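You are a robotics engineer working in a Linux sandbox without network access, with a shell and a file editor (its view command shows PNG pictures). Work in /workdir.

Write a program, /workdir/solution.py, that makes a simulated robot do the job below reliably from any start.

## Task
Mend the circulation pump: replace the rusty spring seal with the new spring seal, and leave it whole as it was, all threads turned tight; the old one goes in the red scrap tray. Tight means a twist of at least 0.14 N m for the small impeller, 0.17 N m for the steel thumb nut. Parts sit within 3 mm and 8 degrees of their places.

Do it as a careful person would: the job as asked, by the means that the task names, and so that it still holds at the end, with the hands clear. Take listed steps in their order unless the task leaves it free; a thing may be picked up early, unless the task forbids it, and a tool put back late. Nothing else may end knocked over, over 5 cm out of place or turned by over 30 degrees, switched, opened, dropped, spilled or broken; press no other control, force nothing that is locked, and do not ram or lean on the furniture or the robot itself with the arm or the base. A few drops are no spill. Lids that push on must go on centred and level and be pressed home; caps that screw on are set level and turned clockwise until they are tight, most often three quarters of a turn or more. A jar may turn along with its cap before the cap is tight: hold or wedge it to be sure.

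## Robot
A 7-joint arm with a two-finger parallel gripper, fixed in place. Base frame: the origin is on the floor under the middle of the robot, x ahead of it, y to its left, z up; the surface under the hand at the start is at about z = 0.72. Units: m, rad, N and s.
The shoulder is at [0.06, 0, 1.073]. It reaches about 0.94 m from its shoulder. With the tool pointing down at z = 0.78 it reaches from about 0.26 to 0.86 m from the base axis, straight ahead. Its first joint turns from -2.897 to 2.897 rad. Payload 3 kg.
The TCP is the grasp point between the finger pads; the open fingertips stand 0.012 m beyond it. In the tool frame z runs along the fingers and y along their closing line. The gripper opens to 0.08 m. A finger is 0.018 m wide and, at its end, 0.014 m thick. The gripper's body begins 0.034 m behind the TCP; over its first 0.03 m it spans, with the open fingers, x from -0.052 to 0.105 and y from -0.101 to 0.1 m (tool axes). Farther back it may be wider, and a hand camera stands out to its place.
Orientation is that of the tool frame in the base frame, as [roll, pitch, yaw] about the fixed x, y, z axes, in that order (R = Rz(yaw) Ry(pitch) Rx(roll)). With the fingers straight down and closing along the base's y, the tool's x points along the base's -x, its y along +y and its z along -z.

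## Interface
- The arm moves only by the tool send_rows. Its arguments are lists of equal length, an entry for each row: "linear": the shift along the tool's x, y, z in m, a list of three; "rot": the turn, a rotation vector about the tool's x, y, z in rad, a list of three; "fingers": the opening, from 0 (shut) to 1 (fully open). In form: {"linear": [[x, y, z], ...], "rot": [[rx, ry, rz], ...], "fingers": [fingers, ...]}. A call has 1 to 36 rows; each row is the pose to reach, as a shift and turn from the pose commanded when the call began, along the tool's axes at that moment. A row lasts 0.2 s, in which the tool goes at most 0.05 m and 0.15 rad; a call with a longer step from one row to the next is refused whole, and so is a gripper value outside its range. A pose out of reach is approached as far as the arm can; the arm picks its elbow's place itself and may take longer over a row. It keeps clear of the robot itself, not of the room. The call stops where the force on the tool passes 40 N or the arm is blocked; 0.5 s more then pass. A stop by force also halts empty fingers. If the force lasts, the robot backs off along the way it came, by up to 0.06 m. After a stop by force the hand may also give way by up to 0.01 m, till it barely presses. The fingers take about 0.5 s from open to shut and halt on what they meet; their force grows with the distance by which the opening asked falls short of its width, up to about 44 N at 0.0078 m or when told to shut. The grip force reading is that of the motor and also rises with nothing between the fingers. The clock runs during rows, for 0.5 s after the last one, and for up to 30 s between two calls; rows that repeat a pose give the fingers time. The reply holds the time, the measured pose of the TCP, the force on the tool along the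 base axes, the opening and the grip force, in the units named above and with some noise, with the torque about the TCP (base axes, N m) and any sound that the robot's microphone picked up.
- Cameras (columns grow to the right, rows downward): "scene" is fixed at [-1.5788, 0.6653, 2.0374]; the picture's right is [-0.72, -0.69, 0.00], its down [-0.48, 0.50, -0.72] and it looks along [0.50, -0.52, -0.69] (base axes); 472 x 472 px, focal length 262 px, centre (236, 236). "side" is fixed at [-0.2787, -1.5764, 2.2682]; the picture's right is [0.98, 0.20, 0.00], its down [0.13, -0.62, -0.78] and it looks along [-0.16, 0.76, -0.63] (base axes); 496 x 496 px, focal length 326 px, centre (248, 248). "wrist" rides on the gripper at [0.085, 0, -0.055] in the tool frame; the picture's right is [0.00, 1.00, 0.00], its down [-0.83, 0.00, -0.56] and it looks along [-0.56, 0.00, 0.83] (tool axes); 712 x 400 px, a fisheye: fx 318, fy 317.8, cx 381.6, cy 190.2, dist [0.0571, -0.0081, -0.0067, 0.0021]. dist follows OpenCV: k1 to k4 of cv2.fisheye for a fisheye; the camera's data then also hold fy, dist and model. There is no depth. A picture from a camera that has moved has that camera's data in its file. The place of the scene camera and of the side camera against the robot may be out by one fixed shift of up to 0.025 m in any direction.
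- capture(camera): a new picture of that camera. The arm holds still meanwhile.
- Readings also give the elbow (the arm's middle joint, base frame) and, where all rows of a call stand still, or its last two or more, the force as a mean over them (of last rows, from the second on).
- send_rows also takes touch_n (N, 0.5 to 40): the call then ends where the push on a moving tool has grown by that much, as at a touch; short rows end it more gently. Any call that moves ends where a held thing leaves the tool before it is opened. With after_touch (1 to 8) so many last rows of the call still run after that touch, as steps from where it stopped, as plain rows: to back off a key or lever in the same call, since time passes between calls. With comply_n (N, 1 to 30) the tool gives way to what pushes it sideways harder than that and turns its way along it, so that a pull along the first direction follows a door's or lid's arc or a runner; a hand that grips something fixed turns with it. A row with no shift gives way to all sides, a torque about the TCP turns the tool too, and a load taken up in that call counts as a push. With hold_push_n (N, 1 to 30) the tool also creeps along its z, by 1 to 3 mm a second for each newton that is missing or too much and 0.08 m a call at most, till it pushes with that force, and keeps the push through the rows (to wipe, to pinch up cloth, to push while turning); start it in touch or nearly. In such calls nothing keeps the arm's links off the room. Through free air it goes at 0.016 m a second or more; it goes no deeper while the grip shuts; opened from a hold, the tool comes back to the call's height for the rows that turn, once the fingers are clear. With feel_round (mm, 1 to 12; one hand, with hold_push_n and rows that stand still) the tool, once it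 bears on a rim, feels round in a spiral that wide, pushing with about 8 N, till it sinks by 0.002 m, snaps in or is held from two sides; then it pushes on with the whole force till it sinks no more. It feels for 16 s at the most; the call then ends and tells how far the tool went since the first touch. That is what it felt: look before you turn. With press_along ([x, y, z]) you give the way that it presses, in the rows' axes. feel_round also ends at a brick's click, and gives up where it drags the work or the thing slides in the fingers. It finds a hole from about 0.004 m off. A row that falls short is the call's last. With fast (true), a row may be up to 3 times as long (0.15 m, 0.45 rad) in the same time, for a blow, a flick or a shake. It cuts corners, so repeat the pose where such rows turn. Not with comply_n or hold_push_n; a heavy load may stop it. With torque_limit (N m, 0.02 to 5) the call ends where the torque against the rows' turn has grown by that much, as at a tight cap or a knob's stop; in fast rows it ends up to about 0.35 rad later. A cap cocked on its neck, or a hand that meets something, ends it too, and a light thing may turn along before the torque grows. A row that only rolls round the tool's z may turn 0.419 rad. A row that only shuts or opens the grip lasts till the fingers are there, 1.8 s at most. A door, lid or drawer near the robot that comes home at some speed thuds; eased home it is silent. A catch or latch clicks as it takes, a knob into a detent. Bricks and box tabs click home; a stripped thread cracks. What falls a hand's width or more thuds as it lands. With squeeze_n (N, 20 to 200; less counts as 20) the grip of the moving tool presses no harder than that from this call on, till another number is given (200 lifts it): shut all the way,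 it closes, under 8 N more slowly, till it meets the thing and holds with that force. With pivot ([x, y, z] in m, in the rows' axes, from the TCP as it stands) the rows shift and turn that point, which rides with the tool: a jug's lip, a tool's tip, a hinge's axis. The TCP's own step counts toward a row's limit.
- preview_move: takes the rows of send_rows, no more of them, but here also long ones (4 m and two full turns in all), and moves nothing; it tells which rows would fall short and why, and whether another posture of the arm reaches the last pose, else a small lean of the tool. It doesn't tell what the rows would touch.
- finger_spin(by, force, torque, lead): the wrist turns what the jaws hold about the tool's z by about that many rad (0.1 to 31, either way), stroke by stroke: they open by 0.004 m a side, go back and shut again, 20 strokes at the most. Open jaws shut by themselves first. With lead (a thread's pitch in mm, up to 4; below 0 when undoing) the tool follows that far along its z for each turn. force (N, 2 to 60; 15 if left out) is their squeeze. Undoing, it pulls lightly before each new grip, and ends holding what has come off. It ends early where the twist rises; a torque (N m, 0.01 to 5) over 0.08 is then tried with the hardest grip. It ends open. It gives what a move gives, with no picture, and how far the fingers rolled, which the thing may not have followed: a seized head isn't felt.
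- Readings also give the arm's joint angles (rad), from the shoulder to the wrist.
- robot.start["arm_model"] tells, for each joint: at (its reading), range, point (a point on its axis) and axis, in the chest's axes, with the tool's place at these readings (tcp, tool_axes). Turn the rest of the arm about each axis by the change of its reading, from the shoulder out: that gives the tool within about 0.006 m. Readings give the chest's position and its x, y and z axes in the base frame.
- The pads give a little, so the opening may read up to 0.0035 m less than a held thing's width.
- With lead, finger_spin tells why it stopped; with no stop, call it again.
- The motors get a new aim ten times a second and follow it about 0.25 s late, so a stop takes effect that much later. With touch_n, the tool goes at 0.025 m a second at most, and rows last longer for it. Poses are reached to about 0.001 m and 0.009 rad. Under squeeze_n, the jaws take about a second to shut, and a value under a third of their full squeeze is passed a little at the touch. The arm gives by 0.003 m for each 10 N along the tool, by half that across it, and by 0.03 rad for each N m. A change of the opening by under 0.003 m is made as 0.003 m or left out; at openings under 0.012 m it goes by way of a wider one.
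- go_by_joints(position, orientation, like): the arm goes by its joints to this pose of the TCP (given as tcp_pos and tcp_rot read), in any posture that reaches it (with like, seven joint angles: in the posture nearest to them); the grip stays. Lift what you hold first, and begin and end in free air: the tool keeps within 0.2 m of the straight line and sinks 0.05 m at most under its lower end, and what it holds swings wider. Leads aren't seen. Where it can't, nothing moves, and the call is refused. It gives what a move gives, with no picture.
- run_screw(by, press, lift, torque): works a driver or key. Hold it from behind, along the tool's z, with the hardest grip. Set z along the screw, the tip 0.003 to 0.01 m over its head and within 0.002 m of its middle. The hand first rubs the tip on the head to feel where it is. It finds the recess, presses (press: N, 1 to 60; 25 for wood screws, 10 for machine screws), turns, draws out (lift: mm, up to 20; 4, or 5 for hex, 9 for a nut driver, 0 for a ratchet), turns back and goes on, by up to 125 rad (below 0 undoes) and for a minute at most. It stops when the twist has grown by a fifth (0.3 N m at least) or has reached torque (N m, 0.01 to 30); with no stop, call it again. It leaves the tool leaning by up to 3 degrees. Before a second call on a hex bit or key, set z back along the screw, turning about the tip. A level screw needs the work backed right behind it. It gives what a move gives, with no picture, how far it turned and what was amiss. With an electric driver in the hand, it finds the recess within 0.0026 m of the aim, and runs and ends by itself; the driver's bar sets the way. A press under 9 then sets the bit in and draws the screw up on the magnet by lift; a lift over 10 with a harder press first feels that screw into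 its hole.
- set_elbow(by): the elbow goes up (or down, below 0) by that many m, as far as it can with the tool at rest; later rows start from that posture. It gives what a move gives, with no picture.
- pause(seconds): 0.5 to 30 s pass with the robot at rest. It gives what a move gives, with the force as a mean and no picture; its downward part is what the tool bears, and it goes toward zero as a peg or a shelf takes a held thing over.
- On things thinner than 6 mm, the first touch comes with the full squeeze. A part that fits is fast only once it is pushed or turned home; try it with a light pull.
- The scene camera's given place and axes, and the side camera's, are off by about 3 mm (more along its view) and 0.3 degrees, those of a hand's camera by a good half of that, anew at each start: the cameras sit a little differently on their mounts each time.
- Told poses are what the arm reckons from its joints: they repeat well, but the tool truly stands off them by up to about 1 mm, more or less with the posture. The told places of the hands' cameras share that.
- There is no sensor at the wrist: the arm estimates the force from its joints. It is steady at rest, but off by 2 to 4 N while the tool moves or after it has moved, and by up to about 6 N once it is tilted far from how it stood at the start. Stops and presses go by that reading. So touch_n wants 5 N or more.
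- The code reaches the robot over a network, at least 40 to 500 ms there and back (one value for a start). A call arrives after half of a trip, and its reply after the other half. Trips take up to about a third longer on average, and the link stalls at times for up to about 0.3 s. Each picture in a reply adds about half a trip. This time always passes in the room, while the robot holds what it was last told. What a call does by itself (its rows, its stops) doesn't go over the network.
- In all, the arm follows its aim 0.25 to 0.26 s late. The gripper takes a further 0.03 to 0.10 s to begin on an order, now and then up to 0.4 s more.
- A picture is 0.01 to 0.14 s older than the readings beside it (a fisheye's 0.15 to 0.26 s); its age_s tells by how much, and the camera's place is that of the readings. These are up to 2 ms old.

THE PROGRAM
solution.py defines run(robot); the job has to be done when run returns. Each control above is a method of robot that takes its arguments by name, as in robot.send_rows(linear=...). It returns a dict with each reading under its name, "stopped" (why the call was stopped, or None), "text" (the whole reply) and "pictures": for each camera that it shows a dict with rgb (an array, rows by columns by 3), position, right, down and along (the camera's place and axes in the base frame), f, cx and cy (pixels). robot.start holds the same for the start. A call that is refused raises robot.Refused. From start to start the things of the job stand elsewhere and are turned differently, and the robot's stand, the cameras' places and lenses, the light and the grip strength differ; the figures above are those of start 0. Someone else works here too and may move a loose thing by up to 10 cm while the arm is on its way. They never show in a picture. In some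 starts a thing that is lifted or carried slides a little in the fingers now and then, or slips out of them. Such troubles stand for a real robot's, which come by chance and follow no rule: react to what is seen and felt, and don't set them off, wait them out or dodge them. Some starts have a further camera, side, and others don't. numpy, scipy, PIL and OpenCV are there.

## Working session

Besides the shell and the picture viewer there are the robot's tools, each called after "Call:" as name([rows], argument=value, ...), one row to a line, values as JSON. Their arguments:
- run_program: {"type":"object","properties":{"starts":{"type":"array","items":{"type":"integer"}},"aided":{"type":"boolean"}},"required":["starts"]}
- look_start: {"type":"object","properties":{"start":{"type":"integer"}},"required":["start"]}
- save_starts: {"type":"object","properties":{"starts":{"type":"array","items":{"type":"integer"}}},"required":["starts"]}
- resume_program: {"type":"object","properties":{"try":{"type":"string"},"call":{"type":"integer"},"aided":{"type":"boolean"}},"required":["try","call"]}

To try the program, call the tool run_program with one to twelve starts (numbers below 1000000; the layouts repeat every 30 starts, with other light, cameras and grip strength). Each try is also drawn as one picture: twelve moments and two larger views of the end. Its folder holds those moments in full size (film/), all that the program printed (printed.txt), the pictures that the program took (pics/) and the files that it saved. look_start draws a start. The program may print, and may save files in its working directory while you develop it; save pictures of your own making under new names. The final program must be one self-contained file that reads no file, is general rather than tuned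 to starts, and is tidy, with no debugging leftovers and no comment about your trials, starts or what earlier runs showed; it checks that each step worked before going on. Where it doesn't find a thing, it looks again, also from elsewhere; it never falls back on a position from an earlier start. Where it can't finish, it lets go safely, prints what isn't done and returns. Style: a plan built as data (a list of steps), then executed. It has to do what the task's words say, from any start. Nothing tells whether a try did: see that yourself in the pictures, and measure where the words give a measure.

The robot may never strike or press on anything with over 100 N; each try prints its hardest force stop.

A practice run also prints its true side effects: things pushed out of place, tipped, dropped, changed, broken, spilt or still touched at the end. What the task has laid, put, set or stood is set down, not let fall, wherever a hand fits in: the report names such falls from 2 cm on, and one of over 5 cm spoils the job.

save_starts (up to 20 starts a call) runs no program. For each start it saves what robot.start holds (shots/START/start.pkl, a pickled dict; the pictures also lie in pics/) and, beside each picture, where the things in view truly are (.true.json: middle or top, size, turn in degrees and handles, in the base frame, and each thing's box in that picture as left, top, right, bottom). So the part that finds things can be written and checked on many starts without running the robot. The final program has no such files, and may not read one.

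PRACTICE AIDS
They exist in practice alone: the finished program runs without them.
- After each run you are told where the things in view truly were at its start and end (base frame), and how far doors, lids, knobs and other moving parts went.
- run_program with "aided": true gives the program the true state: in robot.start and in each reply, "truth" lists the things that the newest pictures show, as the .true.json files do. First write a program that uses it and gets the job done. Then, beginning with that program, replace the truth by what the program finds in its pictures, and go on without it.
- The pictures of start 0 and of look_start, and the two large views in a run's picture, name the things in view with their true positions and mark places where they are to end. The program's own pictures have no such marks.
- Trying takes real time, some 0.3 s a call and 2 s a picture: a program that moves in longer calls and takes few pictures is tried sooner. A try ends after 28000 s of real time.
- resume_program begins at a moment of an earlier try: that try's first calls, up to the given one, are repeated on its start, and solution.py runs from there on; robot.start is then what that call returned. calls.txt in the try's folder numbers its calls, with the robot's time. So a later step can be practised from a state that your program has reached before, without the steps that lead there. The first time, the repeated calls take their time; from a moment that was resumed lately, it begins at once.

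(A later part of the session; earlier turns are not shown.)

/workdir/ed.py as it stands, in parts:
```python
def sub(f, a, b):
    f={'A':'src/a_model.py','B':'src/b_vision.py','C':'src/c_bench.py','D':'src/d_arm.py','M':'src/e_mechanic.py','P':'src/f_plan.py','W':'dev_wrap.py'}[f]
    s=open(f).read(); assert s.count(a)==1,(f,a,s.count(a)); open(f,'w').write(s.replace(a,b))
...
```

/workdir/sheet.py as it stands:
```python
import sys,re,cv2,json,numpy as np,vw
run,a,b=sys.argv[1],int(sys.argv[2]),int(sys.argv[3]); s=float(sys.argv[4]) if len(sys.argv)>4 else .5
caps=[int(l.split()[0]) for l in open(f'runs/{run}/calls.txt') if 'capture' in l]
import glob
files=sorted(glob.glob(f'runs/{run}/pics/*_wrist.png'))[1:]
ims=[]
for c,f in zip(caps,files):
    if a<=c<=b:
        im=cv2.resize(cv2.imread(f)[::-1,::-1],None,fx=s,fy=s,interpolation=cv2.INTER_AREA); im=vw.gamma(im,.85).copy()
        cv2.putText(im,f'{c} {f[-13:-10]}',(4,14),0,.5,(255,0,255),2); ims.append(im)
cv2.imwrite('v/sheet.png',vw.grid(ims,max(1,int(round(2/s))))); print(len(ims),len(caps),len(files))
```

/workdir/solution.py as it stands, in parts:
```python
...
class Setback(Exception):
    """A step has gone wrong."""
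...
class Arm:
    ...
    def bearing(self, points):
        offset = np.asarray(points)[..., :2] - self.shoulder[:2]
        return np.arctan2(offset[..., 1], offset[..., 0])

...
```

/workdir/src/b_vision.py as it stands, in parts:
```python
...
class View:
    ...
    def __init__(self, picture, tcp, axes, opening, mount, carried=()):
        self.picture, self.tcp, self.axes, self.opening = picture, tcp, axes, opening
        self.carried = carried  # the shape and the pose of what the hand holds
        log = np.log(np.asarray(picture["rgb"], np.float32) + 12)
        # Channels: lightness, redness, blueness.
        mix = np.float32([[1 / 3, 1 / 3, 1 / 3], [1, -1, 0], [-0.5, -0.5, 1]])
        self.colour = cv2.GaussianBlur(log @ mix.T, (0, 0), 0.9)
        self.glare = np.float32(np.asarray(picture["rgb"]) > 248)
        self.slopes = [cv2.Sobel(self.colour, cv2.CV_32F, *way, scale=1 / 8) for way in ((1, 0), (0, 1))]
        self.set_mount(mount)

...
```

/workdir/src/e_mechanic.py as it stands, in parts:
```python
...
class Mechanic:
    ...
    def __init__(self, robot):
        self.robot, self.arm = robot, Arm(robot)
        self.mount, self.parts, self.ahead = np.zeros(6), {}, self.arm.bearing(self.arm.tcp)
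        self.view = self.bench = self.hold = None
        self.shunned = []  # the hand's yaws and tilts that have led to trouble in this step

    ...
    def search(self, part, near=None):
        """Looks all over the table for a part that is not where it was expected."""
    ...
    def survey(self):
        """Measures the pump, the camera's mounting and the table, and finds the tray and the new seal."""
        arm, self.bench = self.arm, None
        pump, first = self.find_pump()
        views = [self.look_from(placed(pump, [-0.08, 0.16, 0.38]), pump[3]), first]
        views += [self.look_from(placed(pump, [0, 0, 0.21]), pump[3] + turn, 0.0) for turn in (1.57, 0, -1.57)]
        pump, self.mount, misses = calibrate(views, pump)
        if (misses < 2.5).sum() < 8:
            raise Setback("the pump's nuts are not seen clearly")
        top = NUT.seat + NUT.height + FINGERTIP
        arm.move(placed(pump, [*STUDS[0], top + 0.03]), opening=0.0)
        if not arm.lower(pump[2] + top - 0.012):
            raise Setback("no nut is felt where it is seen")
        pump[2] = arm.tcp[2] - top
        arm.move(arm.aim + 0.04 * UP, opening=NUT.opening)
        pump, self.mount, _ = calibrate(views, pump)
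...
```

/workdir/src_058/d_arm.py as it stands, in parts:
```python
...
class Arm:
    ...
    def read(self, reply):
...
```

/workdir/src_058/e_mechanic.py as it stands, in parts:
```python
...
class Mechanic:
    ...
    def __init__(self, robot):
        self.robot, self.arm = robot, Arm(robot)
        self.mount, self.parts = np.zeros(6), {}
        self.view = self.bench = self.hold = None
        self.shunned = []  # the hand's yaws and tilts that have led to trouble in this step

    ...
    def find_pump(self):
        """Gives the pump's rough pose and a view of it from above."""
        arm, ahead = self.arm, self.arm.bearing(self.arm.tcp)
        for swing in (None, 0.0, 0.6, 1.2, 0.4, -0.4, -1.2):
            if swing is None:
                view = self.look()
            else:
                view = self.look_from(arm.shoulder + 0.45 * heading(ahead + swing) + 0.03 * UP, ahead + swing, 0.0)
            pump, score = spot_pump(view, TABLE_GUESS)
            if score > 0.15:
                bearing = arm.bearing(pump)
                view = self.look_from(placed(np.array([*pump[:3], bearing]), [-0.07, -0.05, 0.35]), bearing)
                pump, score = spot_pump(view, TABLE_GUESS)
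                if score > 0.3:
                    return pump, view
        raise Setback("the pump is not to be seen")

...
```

Call:
run_program(starts=[220,200,205,208,212,215], aided=true)

```text
start 220: the program ran to its end; ended at 1367 s after 432 calls; force stops 0; side effects: none; picture: runs/065_start220/film.png
truly, at the start (base frame, m): new spring seal middle [0.367, 0.522, 0.728], turned 87.0 degrees; small pump housing middle [0.482, 0.383, 0.828], turned -45.0 degrees; steel thumb nut middle [0.525, 0.426, 0.847], turned -45.0 degrees; steel thumb nut middle [0.427, 0.395, 0.847], turned -45.0 degrees; steel thumb nut middle [0.495, 0.328, 0.847], turned -45.0 degrees; red scrap tray top [0.261, 0.668, 0.724], turned -170.0 degrees
truly, at the end (base frame, m): wear ring middle [0.485, 0.385, 0.832], turned 134.0 degrees; small pump housing middle [0.483, 0.383, 0.828], turned -45.0 degrees; small impeller middle [0.484, 0.385, 0.823], turned -148.0 degrees; steel thumb nut middle [0.301, 0.546, 0.726], turned 132.0 degrees; steel thumb nut middle [0.26, 0.466, 0.726], turned 104.0 degrees; steel thumb nut middle [0.606, 0.309, 0.726], turned -99.0 degrees; rusty spring seal middle [0.26, 0.669, 0.732], turned -30.0 degrees; red scrap tray top [0.261, 0.668, 0.724], turned -170.0 degrees; pump leaflet middle [0.522, 0.715, 0.853], turned -51.0 degrees; red scrap tray middle [0.261, 0.668, 0.735], turned -170.0 degrees
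put on left nut: a part is not to be seen on the table
put on left nut: a part is not to be seen on the table
put on left nut: a part is not to be seen on the table
put on left nut: a part is not to be seen on the table
put on left nut: a part is not to be seen on the table
put on left nut: a part is not to be seen on the table
Not done from 20 put on left nut

start 200: the program ran to its end; ended at 737 s after 349 calls; force stops 1, the hardest at 40 N; side effects: we impeller on the floor; picture: runs/065_start200/film.png
truly, at the start (base frame, m): new spring seal middle [0.366, 0.478, 0.728], turned 20.0 degrees; small pump housing middle [0.623, 0.312, 0.828], turned -45.0 degrees; steel thumb nut middle [0.667, 0.356, 0.847], turned -45.0 degrees; steel thumb nut middle [0.569, 0.325, 0.847], turned -45.0 degrees; steel thumb nut middle [0.636, 0.257, 0.847], turned -45.0 degrees; red scrap tray top [0.545, 0.458, 0.724], turned 62.0 degrees
truly, at the end (base frame, m): new spring seal middle [0.366, 0.478, 0.728], turned 20.0 degrees; wear ring middle [0.639, 0.143, 0.724], turned -45.0 degrees; small pump housing middle [0.49, 0.253, 0.76], turned -45.0 degrees; small impeller middle [0.56, 0.085, 0.016], turned 170.0 degrees; steel thumb nut middle [0.721, 0.128, 0.726], turned 134.0 degrees; steel thumb nut middle [0.459, 0.374, 0.726], turned 140.0 degrees; steel thumb nut middle [0.696, 0.188, 0.726], turned 66.0 degrees; rusty spring seal middle [0.626, 0.315, 0.799], turned -45.0 degrees; red scrap tray top [0.545, 0.458, 0.724], turned 62.0 degrees; red scrap tray middle [0.545, 0.458, 0.735], turned 62.0 degrees; pump leaflet middle [0.63, 0.674, 0.853], turned -44.0 degrees
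truly, parts that move: top tool chest drawer slides from 0 (shut) to 375 (open) mm: 0 at the start, 0 to 0 on the way, 0 at the end; second tool chest drawer slides from 0 (shut) to 375 (open) mm: 0 at the start, 0 to 0 on the way, 0 at the end
survey: the pump is not to be seen
survey: the pump is not to be seen
survey: stopped in row 5: the force on the tool passed its limit at 40 N (the readings are from after the stop); the commanded pose is now the measured one
survey: the pump is not to be seen
park impeller: a part is not to be seen on the table
park impeller: a part is not to be seen on the table
park impeller: a part is not to be seen on the table
park impeller: a part is not to be seen on the table
park impeller: a part is not to be seen on the table
park impeller: a part is not to be seen on the table
Not done from 12 park impeller

start 205: the program ran to its end; ended at 251 s after 179 calls; force stops 0; side effects: none; picture: runs/065_start205/film.png
truly, at the start (base frame, m): new spring seal middle [0.387, 0.509, 0.728], turned -124.0 degrees; small pump housing middle [0.553, 0.453, 0.828], turned -45.0 degrees; small impeller middle [0.555, 0.456, 0.823], turned -45.0 degrees; steel thumb nut middle [0.596, 0.497, 0.847], turned -45.0 degrees; steel thumb nut middle [0.498, 0.466, 0.847], turned -45.0 degrees; steel thumb nut middle [0.565, 0.399, 0.847], turned -45.0 degrees; red scrap tray top [0.417, 0.665, 0.724], turned -78.0 degrees
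truly, at the end (base frame, m): new spring seal middle [0.387, 0.509, 0.728], turned -124.0 degrees; wear ring middle [0.555, 0.456, 0.832], turned -45.0 degrees; small pump housing middle [0.553, 0.453, 0.828], turned -45.0 degrees; small impeller middle [0.555, 0.456, 0.823], turned -45.0 degrees; steel thumb nut middle [0.596, 0.497, 0.847], turned -45.0 degrees; steel thumb nut middle [0.498, 0.466, 0.847], turned -45.0 degrees; steel thumb nut middle [0.565, 0.399, 0.847], turned -45.0 degrees; red scrap tray top [0.417, 0.665, 0.724], turned -78.0 degrees; pump leaflet middle [0.642, 0.735, 0.853], turned -48.0 degrees; red scrap tray middle [0.417, 0.665, 0.735], turned -78.0 degrees
survey: the pump is not to be seen
survey: the pump is not to be seen
survey: the pump is not to be seen
survey: the pump is not to be seen
survey: the pump is not to be seen
survey: the pump's nuts are not seen clearly
Not done from 0 survey

start 208: the program ran to its end; ended at 323 s after 116 calls; force stops 0; side effects: none; picture: runs/065_start208/film.png
truly, at the start (base frame, m): new spring seal middle [0.335, 0.514, 0.728], turned -156.0 degrees; small pump housing middle [0.482, 0.312, 0.828], turned -45.0 degrees; steel thumb nut middle [0.525, 0.356, 0.847], turned -45.0 degrees; steel thumb nut middle [0.427, 0.325, 0.847], turned -45.0 degrees; red scrap tray top [0.178, 0.541, 0.724], turned 147.0 degrees; red scrap tray middle [0.178, 0.541, 0.735], turned 147.0 degrees
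truly, at the end (base frame, m): new spring seal middle [0.335, 0.514, 0.728], turned -156.0 degrees; small pump housing middle [0.482, 0.312, 0.828], turned -45.0 degrees; small impeller middle [0.484, 0.315, 0.823], turned -45.0 degrees; steel thumb nut middle [0.558, 0.454, 0.726], turned 28.0 degrees; steel thumb nut middle [0.427, 0.325, 0.847], turned -45.0 degrees; steel thumb nut middle [0.494, 0.257, 0.847], turned -45.0 degrees; red scrap tray top [0.178, 0.541, 0.724], turned 147.0 degrees; pump leaflet middle [0.492, 0.649, 0.853], turned -32.0 degrees; red scrap tray middle [0.178, 0.541, 0.735], turned 147.0 degrees
take off right nut: something is in the way of the fingers
take off right nut: something is in the way of the fingers
take off right nut: something is in the way of the fingers
take off right nut: something is in the way of the fingers
take off right nut: something is in the way of the fingers
take off right nut: something is in the way of the fingers
Not done from 3 take off right nut

start 212: the program ran to its end; ended at 877 s after 255 calls; force stops 0; side effects: we impeller on the floor; picture: runs/065_start212/film.png
truly, at the start (base frame, m): new spring seal middle [0.537, 0.525, 0.728], turned 135.0 degrees; small pump housing middle [0.623, 0.453, 0.828], turned -45.0 degrees; steel thumb nut middle [0.667, 0.497, 0.847], turned -45.0 degrees; steel thumb nut middle [0.569, 0.466, 0.847], turned -45.0 degrees; steel thumb nut middle [0.636, 0.399, 0.847], turned -45.0 degrees; red scrap tray top [0.353, 0.661, 0.724], turned -159.0 degrees
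truly, at the end (base frame, m): new spring seal middle [0.537, 0.525, 0.728], turned 135.0 degrees; wear ring middle [0.408, 0.482, 0.724], turned -45.0 degrees; small pump housing middle [0.569, 0.317, 0.76], turned -45.0 degrees; steel thumb nut middle [0.45, 0.558, 0.726], turned -159.0 degrees; steel thumb nut middle [0.475, 0.452, 0.726], turned 144.0 degrees; steel thumb nut middle [0.663, 0.295, 0.726], turned 62.0 degrees; rusty spring seal middle [0.626, 0.456, 0.799], turned -45.0 degrees; red scrap tray top [0.353, 0.661, 0.724], turned -159.0 degrees; pump leaflet middle [0.722, 0.702, 0.853], turned -45.0 degrees; red scrap tray middle [0.353, 0.661, 0.735], turned -159.0 degrees
park left nut: the part has left the fingers
park impeller: the arm has fallen short
park impeller: the arm has fallen short
park impeller: the arm has fallen short
park impeller: the arm has fallen short
park impeller: the arm has fallen short
park impeller: the arm has fallen short
stand clear: the arm has fallen short
Not done from 12 park impeller

start 215: the program ran to its end; ended at 565 s after 257 calls; force stops 0; side effects: we housing on the floor; picture: runs/065_start215/film.png
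truly, at the start (base frame, m): new spring seal middle [0.513, 0.387, 0.728], turned -92.0 degrees; small pump housing middle [0.623, 0.241, 0.828], turned -45.0 degrees; steel thumb nut middle [0.667, 0.285, 0.847], turned -45.0 degrees; steel thumb nut middle [0.569, 0.254, 0.847], turned -45.0 degrees; steel thumb nut middle [0.636, 0.187, 0.847], turned -45.0 degrees; red scrap tray top [0.409, 0.496, 0.724], turned 94.0 degrees
truly, at the end (base frame, m): new spring seal middle [0.513, 0.387, 0.728], turned -92.0 degrees; wear ring middle [0.626, 0.244, 0.832], turned -45.0 degrees; small pump housing middle [0.909, 0.315, 0.043], turned -155.0 degrees; small impeller middle [0.626, 0.244, 0.823], turned -45.0 degrees; steel thumb nut middle [0.732, 0.134, 0.726], turned 100.0 degrees; steel thumb nut middle [0.492, 0.303, 0.726], turned 139.0 degrees; steel thumb nut middle [0.645, 0.099, 0.726], turned -2.0 degrees; red scrap tray top [0.409, 0.496, 0.724], turned 94.0 degrees; red scrap tray middle [0.409, 0.496, 0.735], turned 94.0 degrees
survey: the pump is not to be seen
park housing: a part is not to be seen on the table
park housing: a part is not to be seen on the table
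park housing: a part is not to be seen on the table
park housing: a part is not to be seen on the table
park housing: a part is not to be seen on the table
park housing: a part is not to be seen on the table
Not done from 8 park housing
```

```bash
cd /workdir && cp final_058.py solution.py && cat t58.txt; n=$(ls -d runs/*start220 | tail -1 | cut -c6-8); for d in runs/${n}_*; do echo "== $d"; grep -E "< survey|!!|> search " $d/log.txt | cut -c1-260 | head -14; done
```

```text
first look weak 220 0.13
183 [(0.78, 220, 0.13), (0.263, 89, 0.7), (0.117, 41, 0.82), (0.057, 150, 0.54), (0.044, 142, 0.6), (0.024, 91, 0.73), (0.023, 199, 0.7), (0.014, 38, 0.74), (0.009, 54, 0.69), (0.008, 187, 0.74), (0.008, 6, 0.71), (0.007, 212, 0.73)]
[0.13, 0.5, 0.51, 0.53, 0.54, 0.57, 0.57, 0.57, 0.58, 0.59]
== runs/065_start200
  13   18.2   !! find_pump: Setback the pump is not to be seen
  13   18.2 !! survey: Setback the pump is not to be seen
  30   45.3   !! find_pump: Setback the pump is not to be seen
  30   45.3 !! survey: Setback the pump is not to be seen
  38   58.4   !! find_pump: Setback stopped in row 5: the force on the tool passed its limit at 40 N (the readings are from after the stop); the commanded pose is now the measured one
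  38   58.4 !! survey: Setback stopped in row 5: the force on the tool passed its limit at 40 N (the readings are from after the stop); the commanded pose is now the measured one
  55   83.3   !! find_pump: Setback the pump is not to be seen
  55   83.3 !! survey: Setback the pump is not to be seen
  84  130.2 < survey pump [626.2,315.4,720.4] 45.0 mount [-1.2,0.8,-1.0,-2.4,-1.8,0.4] span [-785.0,541.0] tray [44.8,159.2,0.0] seal [-67.3,300.7,0.0] housing spot [-124.0,76.0,0.0]
 272  543.1     > search impeller
 288  582.3     !! search: Setback a part is not to be seen on the table
 288  582.3   !! set_down: Setback a part is not to be seen on the table
 288  582.3 !! park: Setback a part is not to be seen on the table
 288  582.3       > search impeller
== runs/065_start205
  37   50.2   !! find_pump: Setback the pump is not to be seen
  37   50.2 !! survey: Setback the pump is not to be seen
  70   97.0   !! find_pump: Setback the pump is not to be seen
  70   97.0 !! survey: Setback the pump is not to be seen
 103  144.6   !! find_pump: Setback the pump is not to be seen
 103  144.6 !! survey: Setback the pump is not to be seen
 132  183.6   !! find_pump: Setback the pump is not to be seen
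 132  183.6 !! survey: Setback the pump is not to be seen
 165  228.9   !! find_pump: Setback the pump is not to be seen
 165  228.9 !! survey: Setback the pump is not to be seen
 178  249.8 !! survey: Setback the pump's nuts are not seen clearly
== runs/065_start208
  16   33.8   > search new seal
  31  124.3 < survey pump [483.6,314.1,720.7] -79.0 mount [-1.7,1.7,-1.6,-1.8,1.5,-1.9] span [-158.0,787.0] tray [-282.3,-253.2,0.0] seal [-122.3,153.8,11.3] housing spot [-136.0,-56.0,0.0]
  90  290.5   !! unscrew: Setback something is in the way of the fingers
  90  290.5 !! take_off: Setback something is in the way of the fingers
  95  296.9   !! unscrew: Setback something is in the way of the fingers
  95  296.9 !! take_off: Setback something is in the way of the fingers
 100  303.0   !! unscrew: Setback something is in the way of the fingers
 100  303.0 !! take_off: Setback something is in the way of the fingers
 105  309.2   !! unscrew: Setback something is in the way of the fingers
 105  309.2 !! take_off: Setback something is in the way of the fingers
 110  315.4   !! unscrew: Setback something is in the way of the fingers
 110  315.4 !! take_off: Setback something is in the way of the fingers
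 115  321.6   !! unscrew: Setback something is in the way of the fingers
 115  321.6 !! take_off: Setback something is in the way of the fingers
== runs/065_start212
  15   24.8 < survey pump [625.9,455.8,720.4] 45.1 mount [0.9,-0.0,-0.6,-1.9,-3.8,2.1] span [-785.0,541.0] tray [-47.8,337.0,0.0] seal [-12.3,110.5,0.0] housing spot [-136.0,-56.0,0.0]
  45   99.6   !! set_down: Slipped the part has left the fingers
  45   99.6 !! park: Slipped the part has left the fingers
  46  100.6   > search left nut
 195  465.9     > search impeller
 208  542.1     !! search: Setback the arm has fallen short
 208  542.1   !! set_down: Setback the arm has fallen short
 208  542.1 !! park: Setback the arm has fallen short
 208  542.1       > search impeller
 217  601.9       !! search: Setback the arm has fallen short
 217  601.9     !! pick_up: Setback the arm has fallen short
 217  601.9   !! pick_out: Setback the arm has fallen short
 217  601.9 !! park: Setback the arm has fallen short
 217  601.9       > search impeller
== runs/065_start215
  25   39.1   !! find_pump: Setback the pump is not to be seen
  25   39.1 !! survey: Setback the pump is not to be seen
  42   69.0 < survey pump [625.6,244.1,720.2] 45.1 mount [0.2,0.4,0.8,1.1,-6.9,4.1] span [-785.0,541.0] tray [24.6,330.7,0.0] seal [22.1,180.0,0.0] housing spot [-136.0,52.0,0.0]
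 182  394.6     > search housing
 196  424.5     !! search: Setback a part is not to be seen on the table
 196  424.5   !! set_down: Setback a part is not to be seen on the table
 196  424.5 !! park: Setback a part is not to be seen on the table
 196  424.5       > search housing
 208  451.3       !! search: Setback a part is not to be seen on the table
 208  451.3     !! pick_up: Setback a part is not to be seen on the table
 208  451.3   !! pick_out: Setback a part is not to be seen on the table
 208  451.3 !! park: Setback a part is not to be seen on the table
 208  451.3       > search housing
 220  479.9       !! search: Setback a part is not to be seen on the table
== runs/065_start220
  21   38.0 < survey pump [484.5,385.0,720.2] 45.2 mount [-0.8,0.6,-3.4,-0.5,-0.5,1.2] span [-206.0,544.0] tray [42.2,357.6,0.0] seal [15.2,179.5,0.0] housing spot [-64.0,-128.0,0.0]
 356  794.8       > search left nut
 371  891.9       !! search: Setback a part is not to be seen on the table
 371  891.9     !! pick_up: Setback a part is not to be seen on the table
 371  891.9   !! pick_out: Setback a part is not to be seen on the table
 371  891.9 !! put_on: Setback a part is not to be seen on the table
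 371  891.9       > search left nut
 383  982.9       !! search: Setback a part is not to be seen on the table
 383  982.9     !! pick_up: Setback a part is not to be seen on the table
 383  982.9   !! pick_out: Setback a part is not to be seen on the table
 383  982.9 !! put_on: Setback a part is not to be seen on the table
 383  982.9       > search left nut
 395 1075.9       !! search: Setback a part is not to be seen on the table
 395 1075.9     !! pick_up: Setback a part is not to be seen on the table
```

```bash
cd /workdir && sed -n '/==== 20/,+22p' runs/065_start220/log.txt | cut -c1-220; grep "< review" runs/065_start220/log.txt | cut -c1-200 | head -8; python3 sheet.py 065_start220 350 372 0.67
python3 - <<'EOF'
import glob,re,collections
c=collections.Counter(); ex=[]
for f in glob.glob('/workdir/runs/0[3-6]*/log.txt'):
    L=open(f).read().split('\n'); inside=False
    for i,l in enumerate(L):
        if '> set_down' in l: inside=True; last=None; depth=l.index('>')
        elif inside and "touch_n" in l: last=l
        elif inside and re.search(r'\. 1r d\[0.0,0.0,0.0\]',l) and last:
            k='STOP' in last; c[(f[14:17]=='065',k)]+=1; inside=False
            if not k: ex.append((f[14:],last[:170]))
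        elif inside and '!!' in l: inside=False
print(c); [print(e) for e in ex[:14]]
EOF
sed -n '31,40p' <(grep -E "^ *[0-9]+ +[0-9.]+ +\. " runs/065_start200/log.txt | head -24 | cut -c1-170) ; grep -E "^ +(3[0-8]) " runs/065_start200/log.txt | cut -c1-190
```

```text
 353  790.4 ==== 20 put on left nut
 353  790.4 > put_on left nut
 353  790.4   > pick_out left nut
 353  790.4     > pick_up left nut
 353  790.4       > choose_hand left nut
 353  790.4       < choose_hand uv [-40.3,147.8,0.0] yaw -36 tilt 0
 354  793.1       . 7r d[40.7,147.8,1.7] rz0.63 f35  -> [351.6,460.6,894.2] w34.4 g0 F[2, 1, 1] Tz0.09 J7 1.77
 355  794.8       . 4r d[0.1,0.1,98.6] rz-0.00 f35  -> [350.9,460.5,795.0] w34.4 g0 F[0, 0, 1] Tz0.15 J7 1.87
 356  794.8       picture
 356  794.8       > review 
 356  794.8       > search left nut
 357  797.4         . 2r d[-0.0,-0.0,-42.7] rz-0.00 f35  -> [351.2,460.5,838.4] w34.4 g0 F[0, 0, 1] Tz-0.03 J7 1.83
 358  799.7         . 7r d[-0.2,0.0,-102.0] rz-0.62 f35  -> [351.6,460.7,941.0] w34.4 g0 F[-1, -1, 1] Tz-0.11 J7 1.09
 359  799.7         picture
 359  799.7         > review 
 359  799.7         < review rusty seal [40.6,357.0,4.0] est-true [0.1,-3.4,0.2] tilt 0 yaw -30.0
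 360  812.9         . 2r d[-19.4,12.2,-5.8] rz0.00 f35  -> [357.1,484.0,939.2] w34.4 g0 F[0, -1, 2] Tz-0.02 J7 1.12
 361  812.9         picture
 361  812.9         > review 
 362  827.9         . 7r d[0.2,-280.0,-0.1] rz0.00 f35  -> [556.3,286.2,939.1] w34.4 g0 F[1, 1, 2] Tz0.04 J7 0.68
 363  827.9         picture
 363  827.9         > review 
 363  827.9         < review right nut [32.4,-140.3,0.0] est-true [0.8,0.1,0.2] tilt 0 yaw -99.0
  53  126.4     < review new seal [14.0,180.5,0.0] est-true [-0.6,0.2,0.2] tilt 0 yaw 87.0
  59  137.9     < review left nut [-41.0,148.4,0.0] est-true [-0.6,-0.4,0.2] tilt 0 yaw 103.0; new seal [14.0,180.7,0.0] est-true [-0.7,0.4,0.2] tilt 0 yaw 87.0
 102  248.9     < review right nut [32.2,-139.8,0.0] est-true [0.3,0.3,0.2] tilt 0 yaw -99.0
 135  337.6     < review left nut [-40.5,147.7,0.0] est-true [0.3,-0.5,0.2] tilt 0 yaw 103.0; new seal [14.3,179.4,0.0] est-true [0.4,-0.3,0.2] tilt 0 yaw 87.0
 141  349.0     < review left nut [-40.3,147.8,0.0] est-true [0.3,-0.3,0.2] tilt 0 yaw 103.0; rear nut [-15.9,243.8,0.0] est-true [-0.5,-0.3,0.2] tilt 0 yaw 132.0; new seal [14.3,179.5,0.0] est-true [
 159  386.4     < review right nut [31.6,-139.7,0.0] est-true [-0.2,-0.1,0.2] tilt 0 yaw -99.0; housing [-64.0,-128.0,0.0] est-true [-0.6,-0.7,0.2] tilt 0 yaw -30.0 dyaw -0.0
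 170  405.8     < review rear nut [-15.3,243.9,0.0] est-true [-0.2,0.1,0.2] tilt 0 yaw 132.0; new seal [14.9,179.8,0.0] est-true [0.5,0.4,0.2] tilt 0 yaw 87.0
 176  417.5     < review rear nut [-15.3,243.9,0.0] est-true [-0.2,0.2,0.2] tilt 0 yaw 132.0; wear ring [-52.2,304.1,0.0] est-true [0.1,-0.5,0.2] tilt 0 yaw -30.0; new seal [15.0,179.9,0.0] est-true [
8 75 75
Counter({(False, True): 359, (True, True): 21, (True, False): 2, (False, False): 2})
('065_start200/log.txt', " 269  540.8     . 14r d[-0.0,-0.0,18.0] rz-0.00 f22 {'touch_n': 6.0} -> [561.3,86.2,749.8] w28.8 g35 F[0, -2, -1] Tz0.04 J7 -2.15")
('065_start212/log.txt', " 192  463.7     . 13r d[-0.0,0.0,18.0] rz0.00 f22 {'touch_n': 6.0} -> [408.1,396.2,749.6] w29.0 g42 F[-1, -1, 0] Tz-0.02 J7 -1.65")
('030_start89/log.txt', " 183  497.5   . 13r d[-14.2,-0.0,11.1] rz0.00 f5 {'touch_n': 6.0} -> [526.9,355.1,734.5] w23.7 g44 F[0, 3, 4] Tz-0.33 J7 0.19")
('030_start89/log.txt', " 459 1185.5   . 13r d[-14.2,-0.0,11.1] rz-0.00 f5 {'touch_n': 6.0} -> [526.4,354.3,734.6] w23.7 g44 F[0, 2, 3] Tz0.05 J7 0.17")
  30   45.3     picture
  30   45.3   !! find_pump: Setback the pump is not to be seen
  30   45.3 !! survey: Setback the pump is not to be seen
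  30   45.3 > survey 
  30   45.3   > find_pump 
  31   45.3     picture
  32   50.0     . 12r d[287.1,419.3,0.5] rz-1.20 f80  -> [419.1,272.4,1102.2] w80.0 g0 F[-2, 0, 0] Tz-0.14 J7 0.79
  33   50.0     picture
  34   53.0     . 7r d[79.0,253.8,-0.1] rz-0.60 f80  -> [202.3,426.7,1101.9] w80.0 g0 F[0, -1, 0] Tz-0.03 J7 0.71
  35   53.0     picture
  36   56.1     . 8r d[-168.5,257.4,32.7] rz-0.45 f80  -> [11.9,668.2,1068.3] w80.0 g0 F[0, -1, 1] Tz-0.17 J7 0.86
  37   56.1     picture
  38   58.4     . 5r d[-28.9,-141.2,95.2] rz0.25 f80  -> [133.9,682.5,983.4] w80.0 g0 F[1, -2, 0] Tz-0.11 J7 0.91 STOP stopped in row 5: the force on the tool passed its limit at 40 N (the 
  38   58.4   !! find_pump: Setback stopped in row 5: the force on the tool passed its limit at 40 N (the readings are from after the stop); the commanded pose is now the measured one
  38   58.4 !! survey: Setback stopped in row 5: the force on the tool passed its limit at 40 N (the readings are from after the stop); the commanded pose is now the measured one
  38   58.4 > survey 
  38   58.4   > find_pump 
```

View /workdir/v/sheet.png

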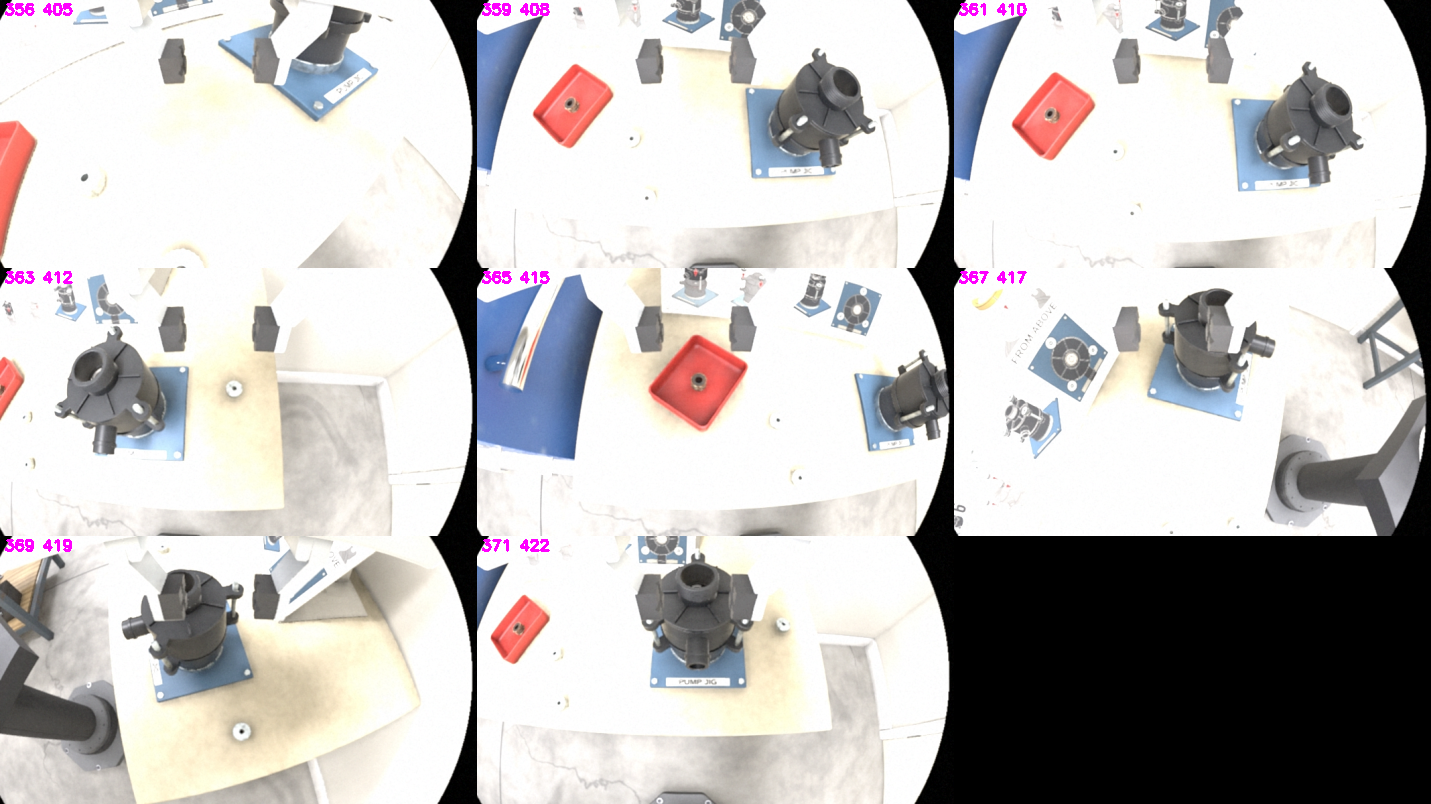

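```bash
cd /workdir && cp -r src src_glare_attempt && cp src_058/*.py src/ && python3 - <<'EOF'
p='src/e_mechanic.py'; s=open(p).read()
def rep(a,b):
    global s
    assert s.count(a)==1,a; s=s.replace(a,b)
rep('''        self.mount, self.parts = np.zeros(6), {}
''','''        self.mount, self.parts, self.ahead = np.zeros(6), {}, self.arm.bearing(self.arm.tcp)
''')
rep('''        arm, ahead = self.arm, self.arm.bearing(self.arm.tcp)
''','''        arm, ahead = self.arm, self.ahead
''')
rep('''pump[3]), first]
''','''pump[3]), first]
        if max(view.glare for view in views) > 0.4:
            raise Setback("the pictures are too bright to tell the table from the floor")
''')
open(p,'w').write(s)
p='src/b_vision.py'; s=open(p).read()
rep('''        log = np.log(np.asarray(picture["rgb"], np.float32) + 12)
''','''        rgb = np.asarray(picture["rgb"], np.float32)
        self.glare = (rgb > 248).mean()  # the share of the picture that is burnt out
        log = np.log(rgb + 12)
''')
open(p,'w').write(s)
EOF
./build.sh final && diff final_058.py solution.py; python3 - <<'EOF'
import glob,cv2,numpy as np
seen={}
for d in sorted(glob.glob('/workdir/runs/*_start*')):
    f=sorted(glob.glob(d+'/pics/*_wrist.png'))
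    if len(f)>12 and f[1].endswith('001_wrist.png'): seen[int(d.split('start')[1])]=f
o=sorted(((round(max(float((cv2.imread(x)>248).mean()) for x in f[2:4]),3),s) for s,f in seen.items() if s!=220),reverse=True)
print(len(o),o[:8])
print([round(float((cv2.imread(x)>248).mean()),2) for x in seen[220][1:8]])
print([round(float((cv2.imread(x)>248).mean()),2) for x in sorted(glob.glob('/workdir/runs/062_start220/pics/*_wrist.png'))[1:12]])
EOF
```

```text
1566 solution.py
211c211,213
<         log = np.log(np.asarray(picture["rgb"], np.float32) + 12)
---
>         rgb = np.asarray(picture["rgb"], np.float32)
>         self.glare = (rgb > 248).mean()  # the share of the picture that is burnt out
>         log = np.log(rgb + 12)
903c905
<         self.mount, self.parts = np.zeros(6), {}
---
>         self.mount, self.parts, self.ahead = np.zeros(6), {}, self.arm.bearing(self.arm.tcp)
953c955
<         arm, ahead = self.arm, self.arm.bearing(self.arm.tcp)
---
>         arm, ahead = self.arm, self.ahead
1356a1359,1360
>         if max(view.glare for view in views) > 0.4:
>             raise Setback("the pictures are too bright to tell the table from the floor")
191 [(0.154, 89), (0.085, 91), (0.077, 47), (0.074, 118), (0.073, 134), (0.072, 14), (0.066, 77), (0.064, 197)]
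[0.63, 0.62, 0.65, 0.65, 0.37, 0.67, 0.43]
[0.63, 0.61, 0.63, 0.67, 0.49, 0.67, 0.62, 0.62, 0.68, 0.67, 0.62]
```

```bash
cd /workdir && sed -i 's/for view in views) > 0.4:/for view in views) > 0.3:/' src/e_mechanic.py && ./build.sh final && cp solution.py final_066.py && cp -r src src_066 && awk 'length>120' solution.py | wc -l && diff final_058.py solution.py | grep -c '^>'
```

```text
1566 solution.py
0
7
```

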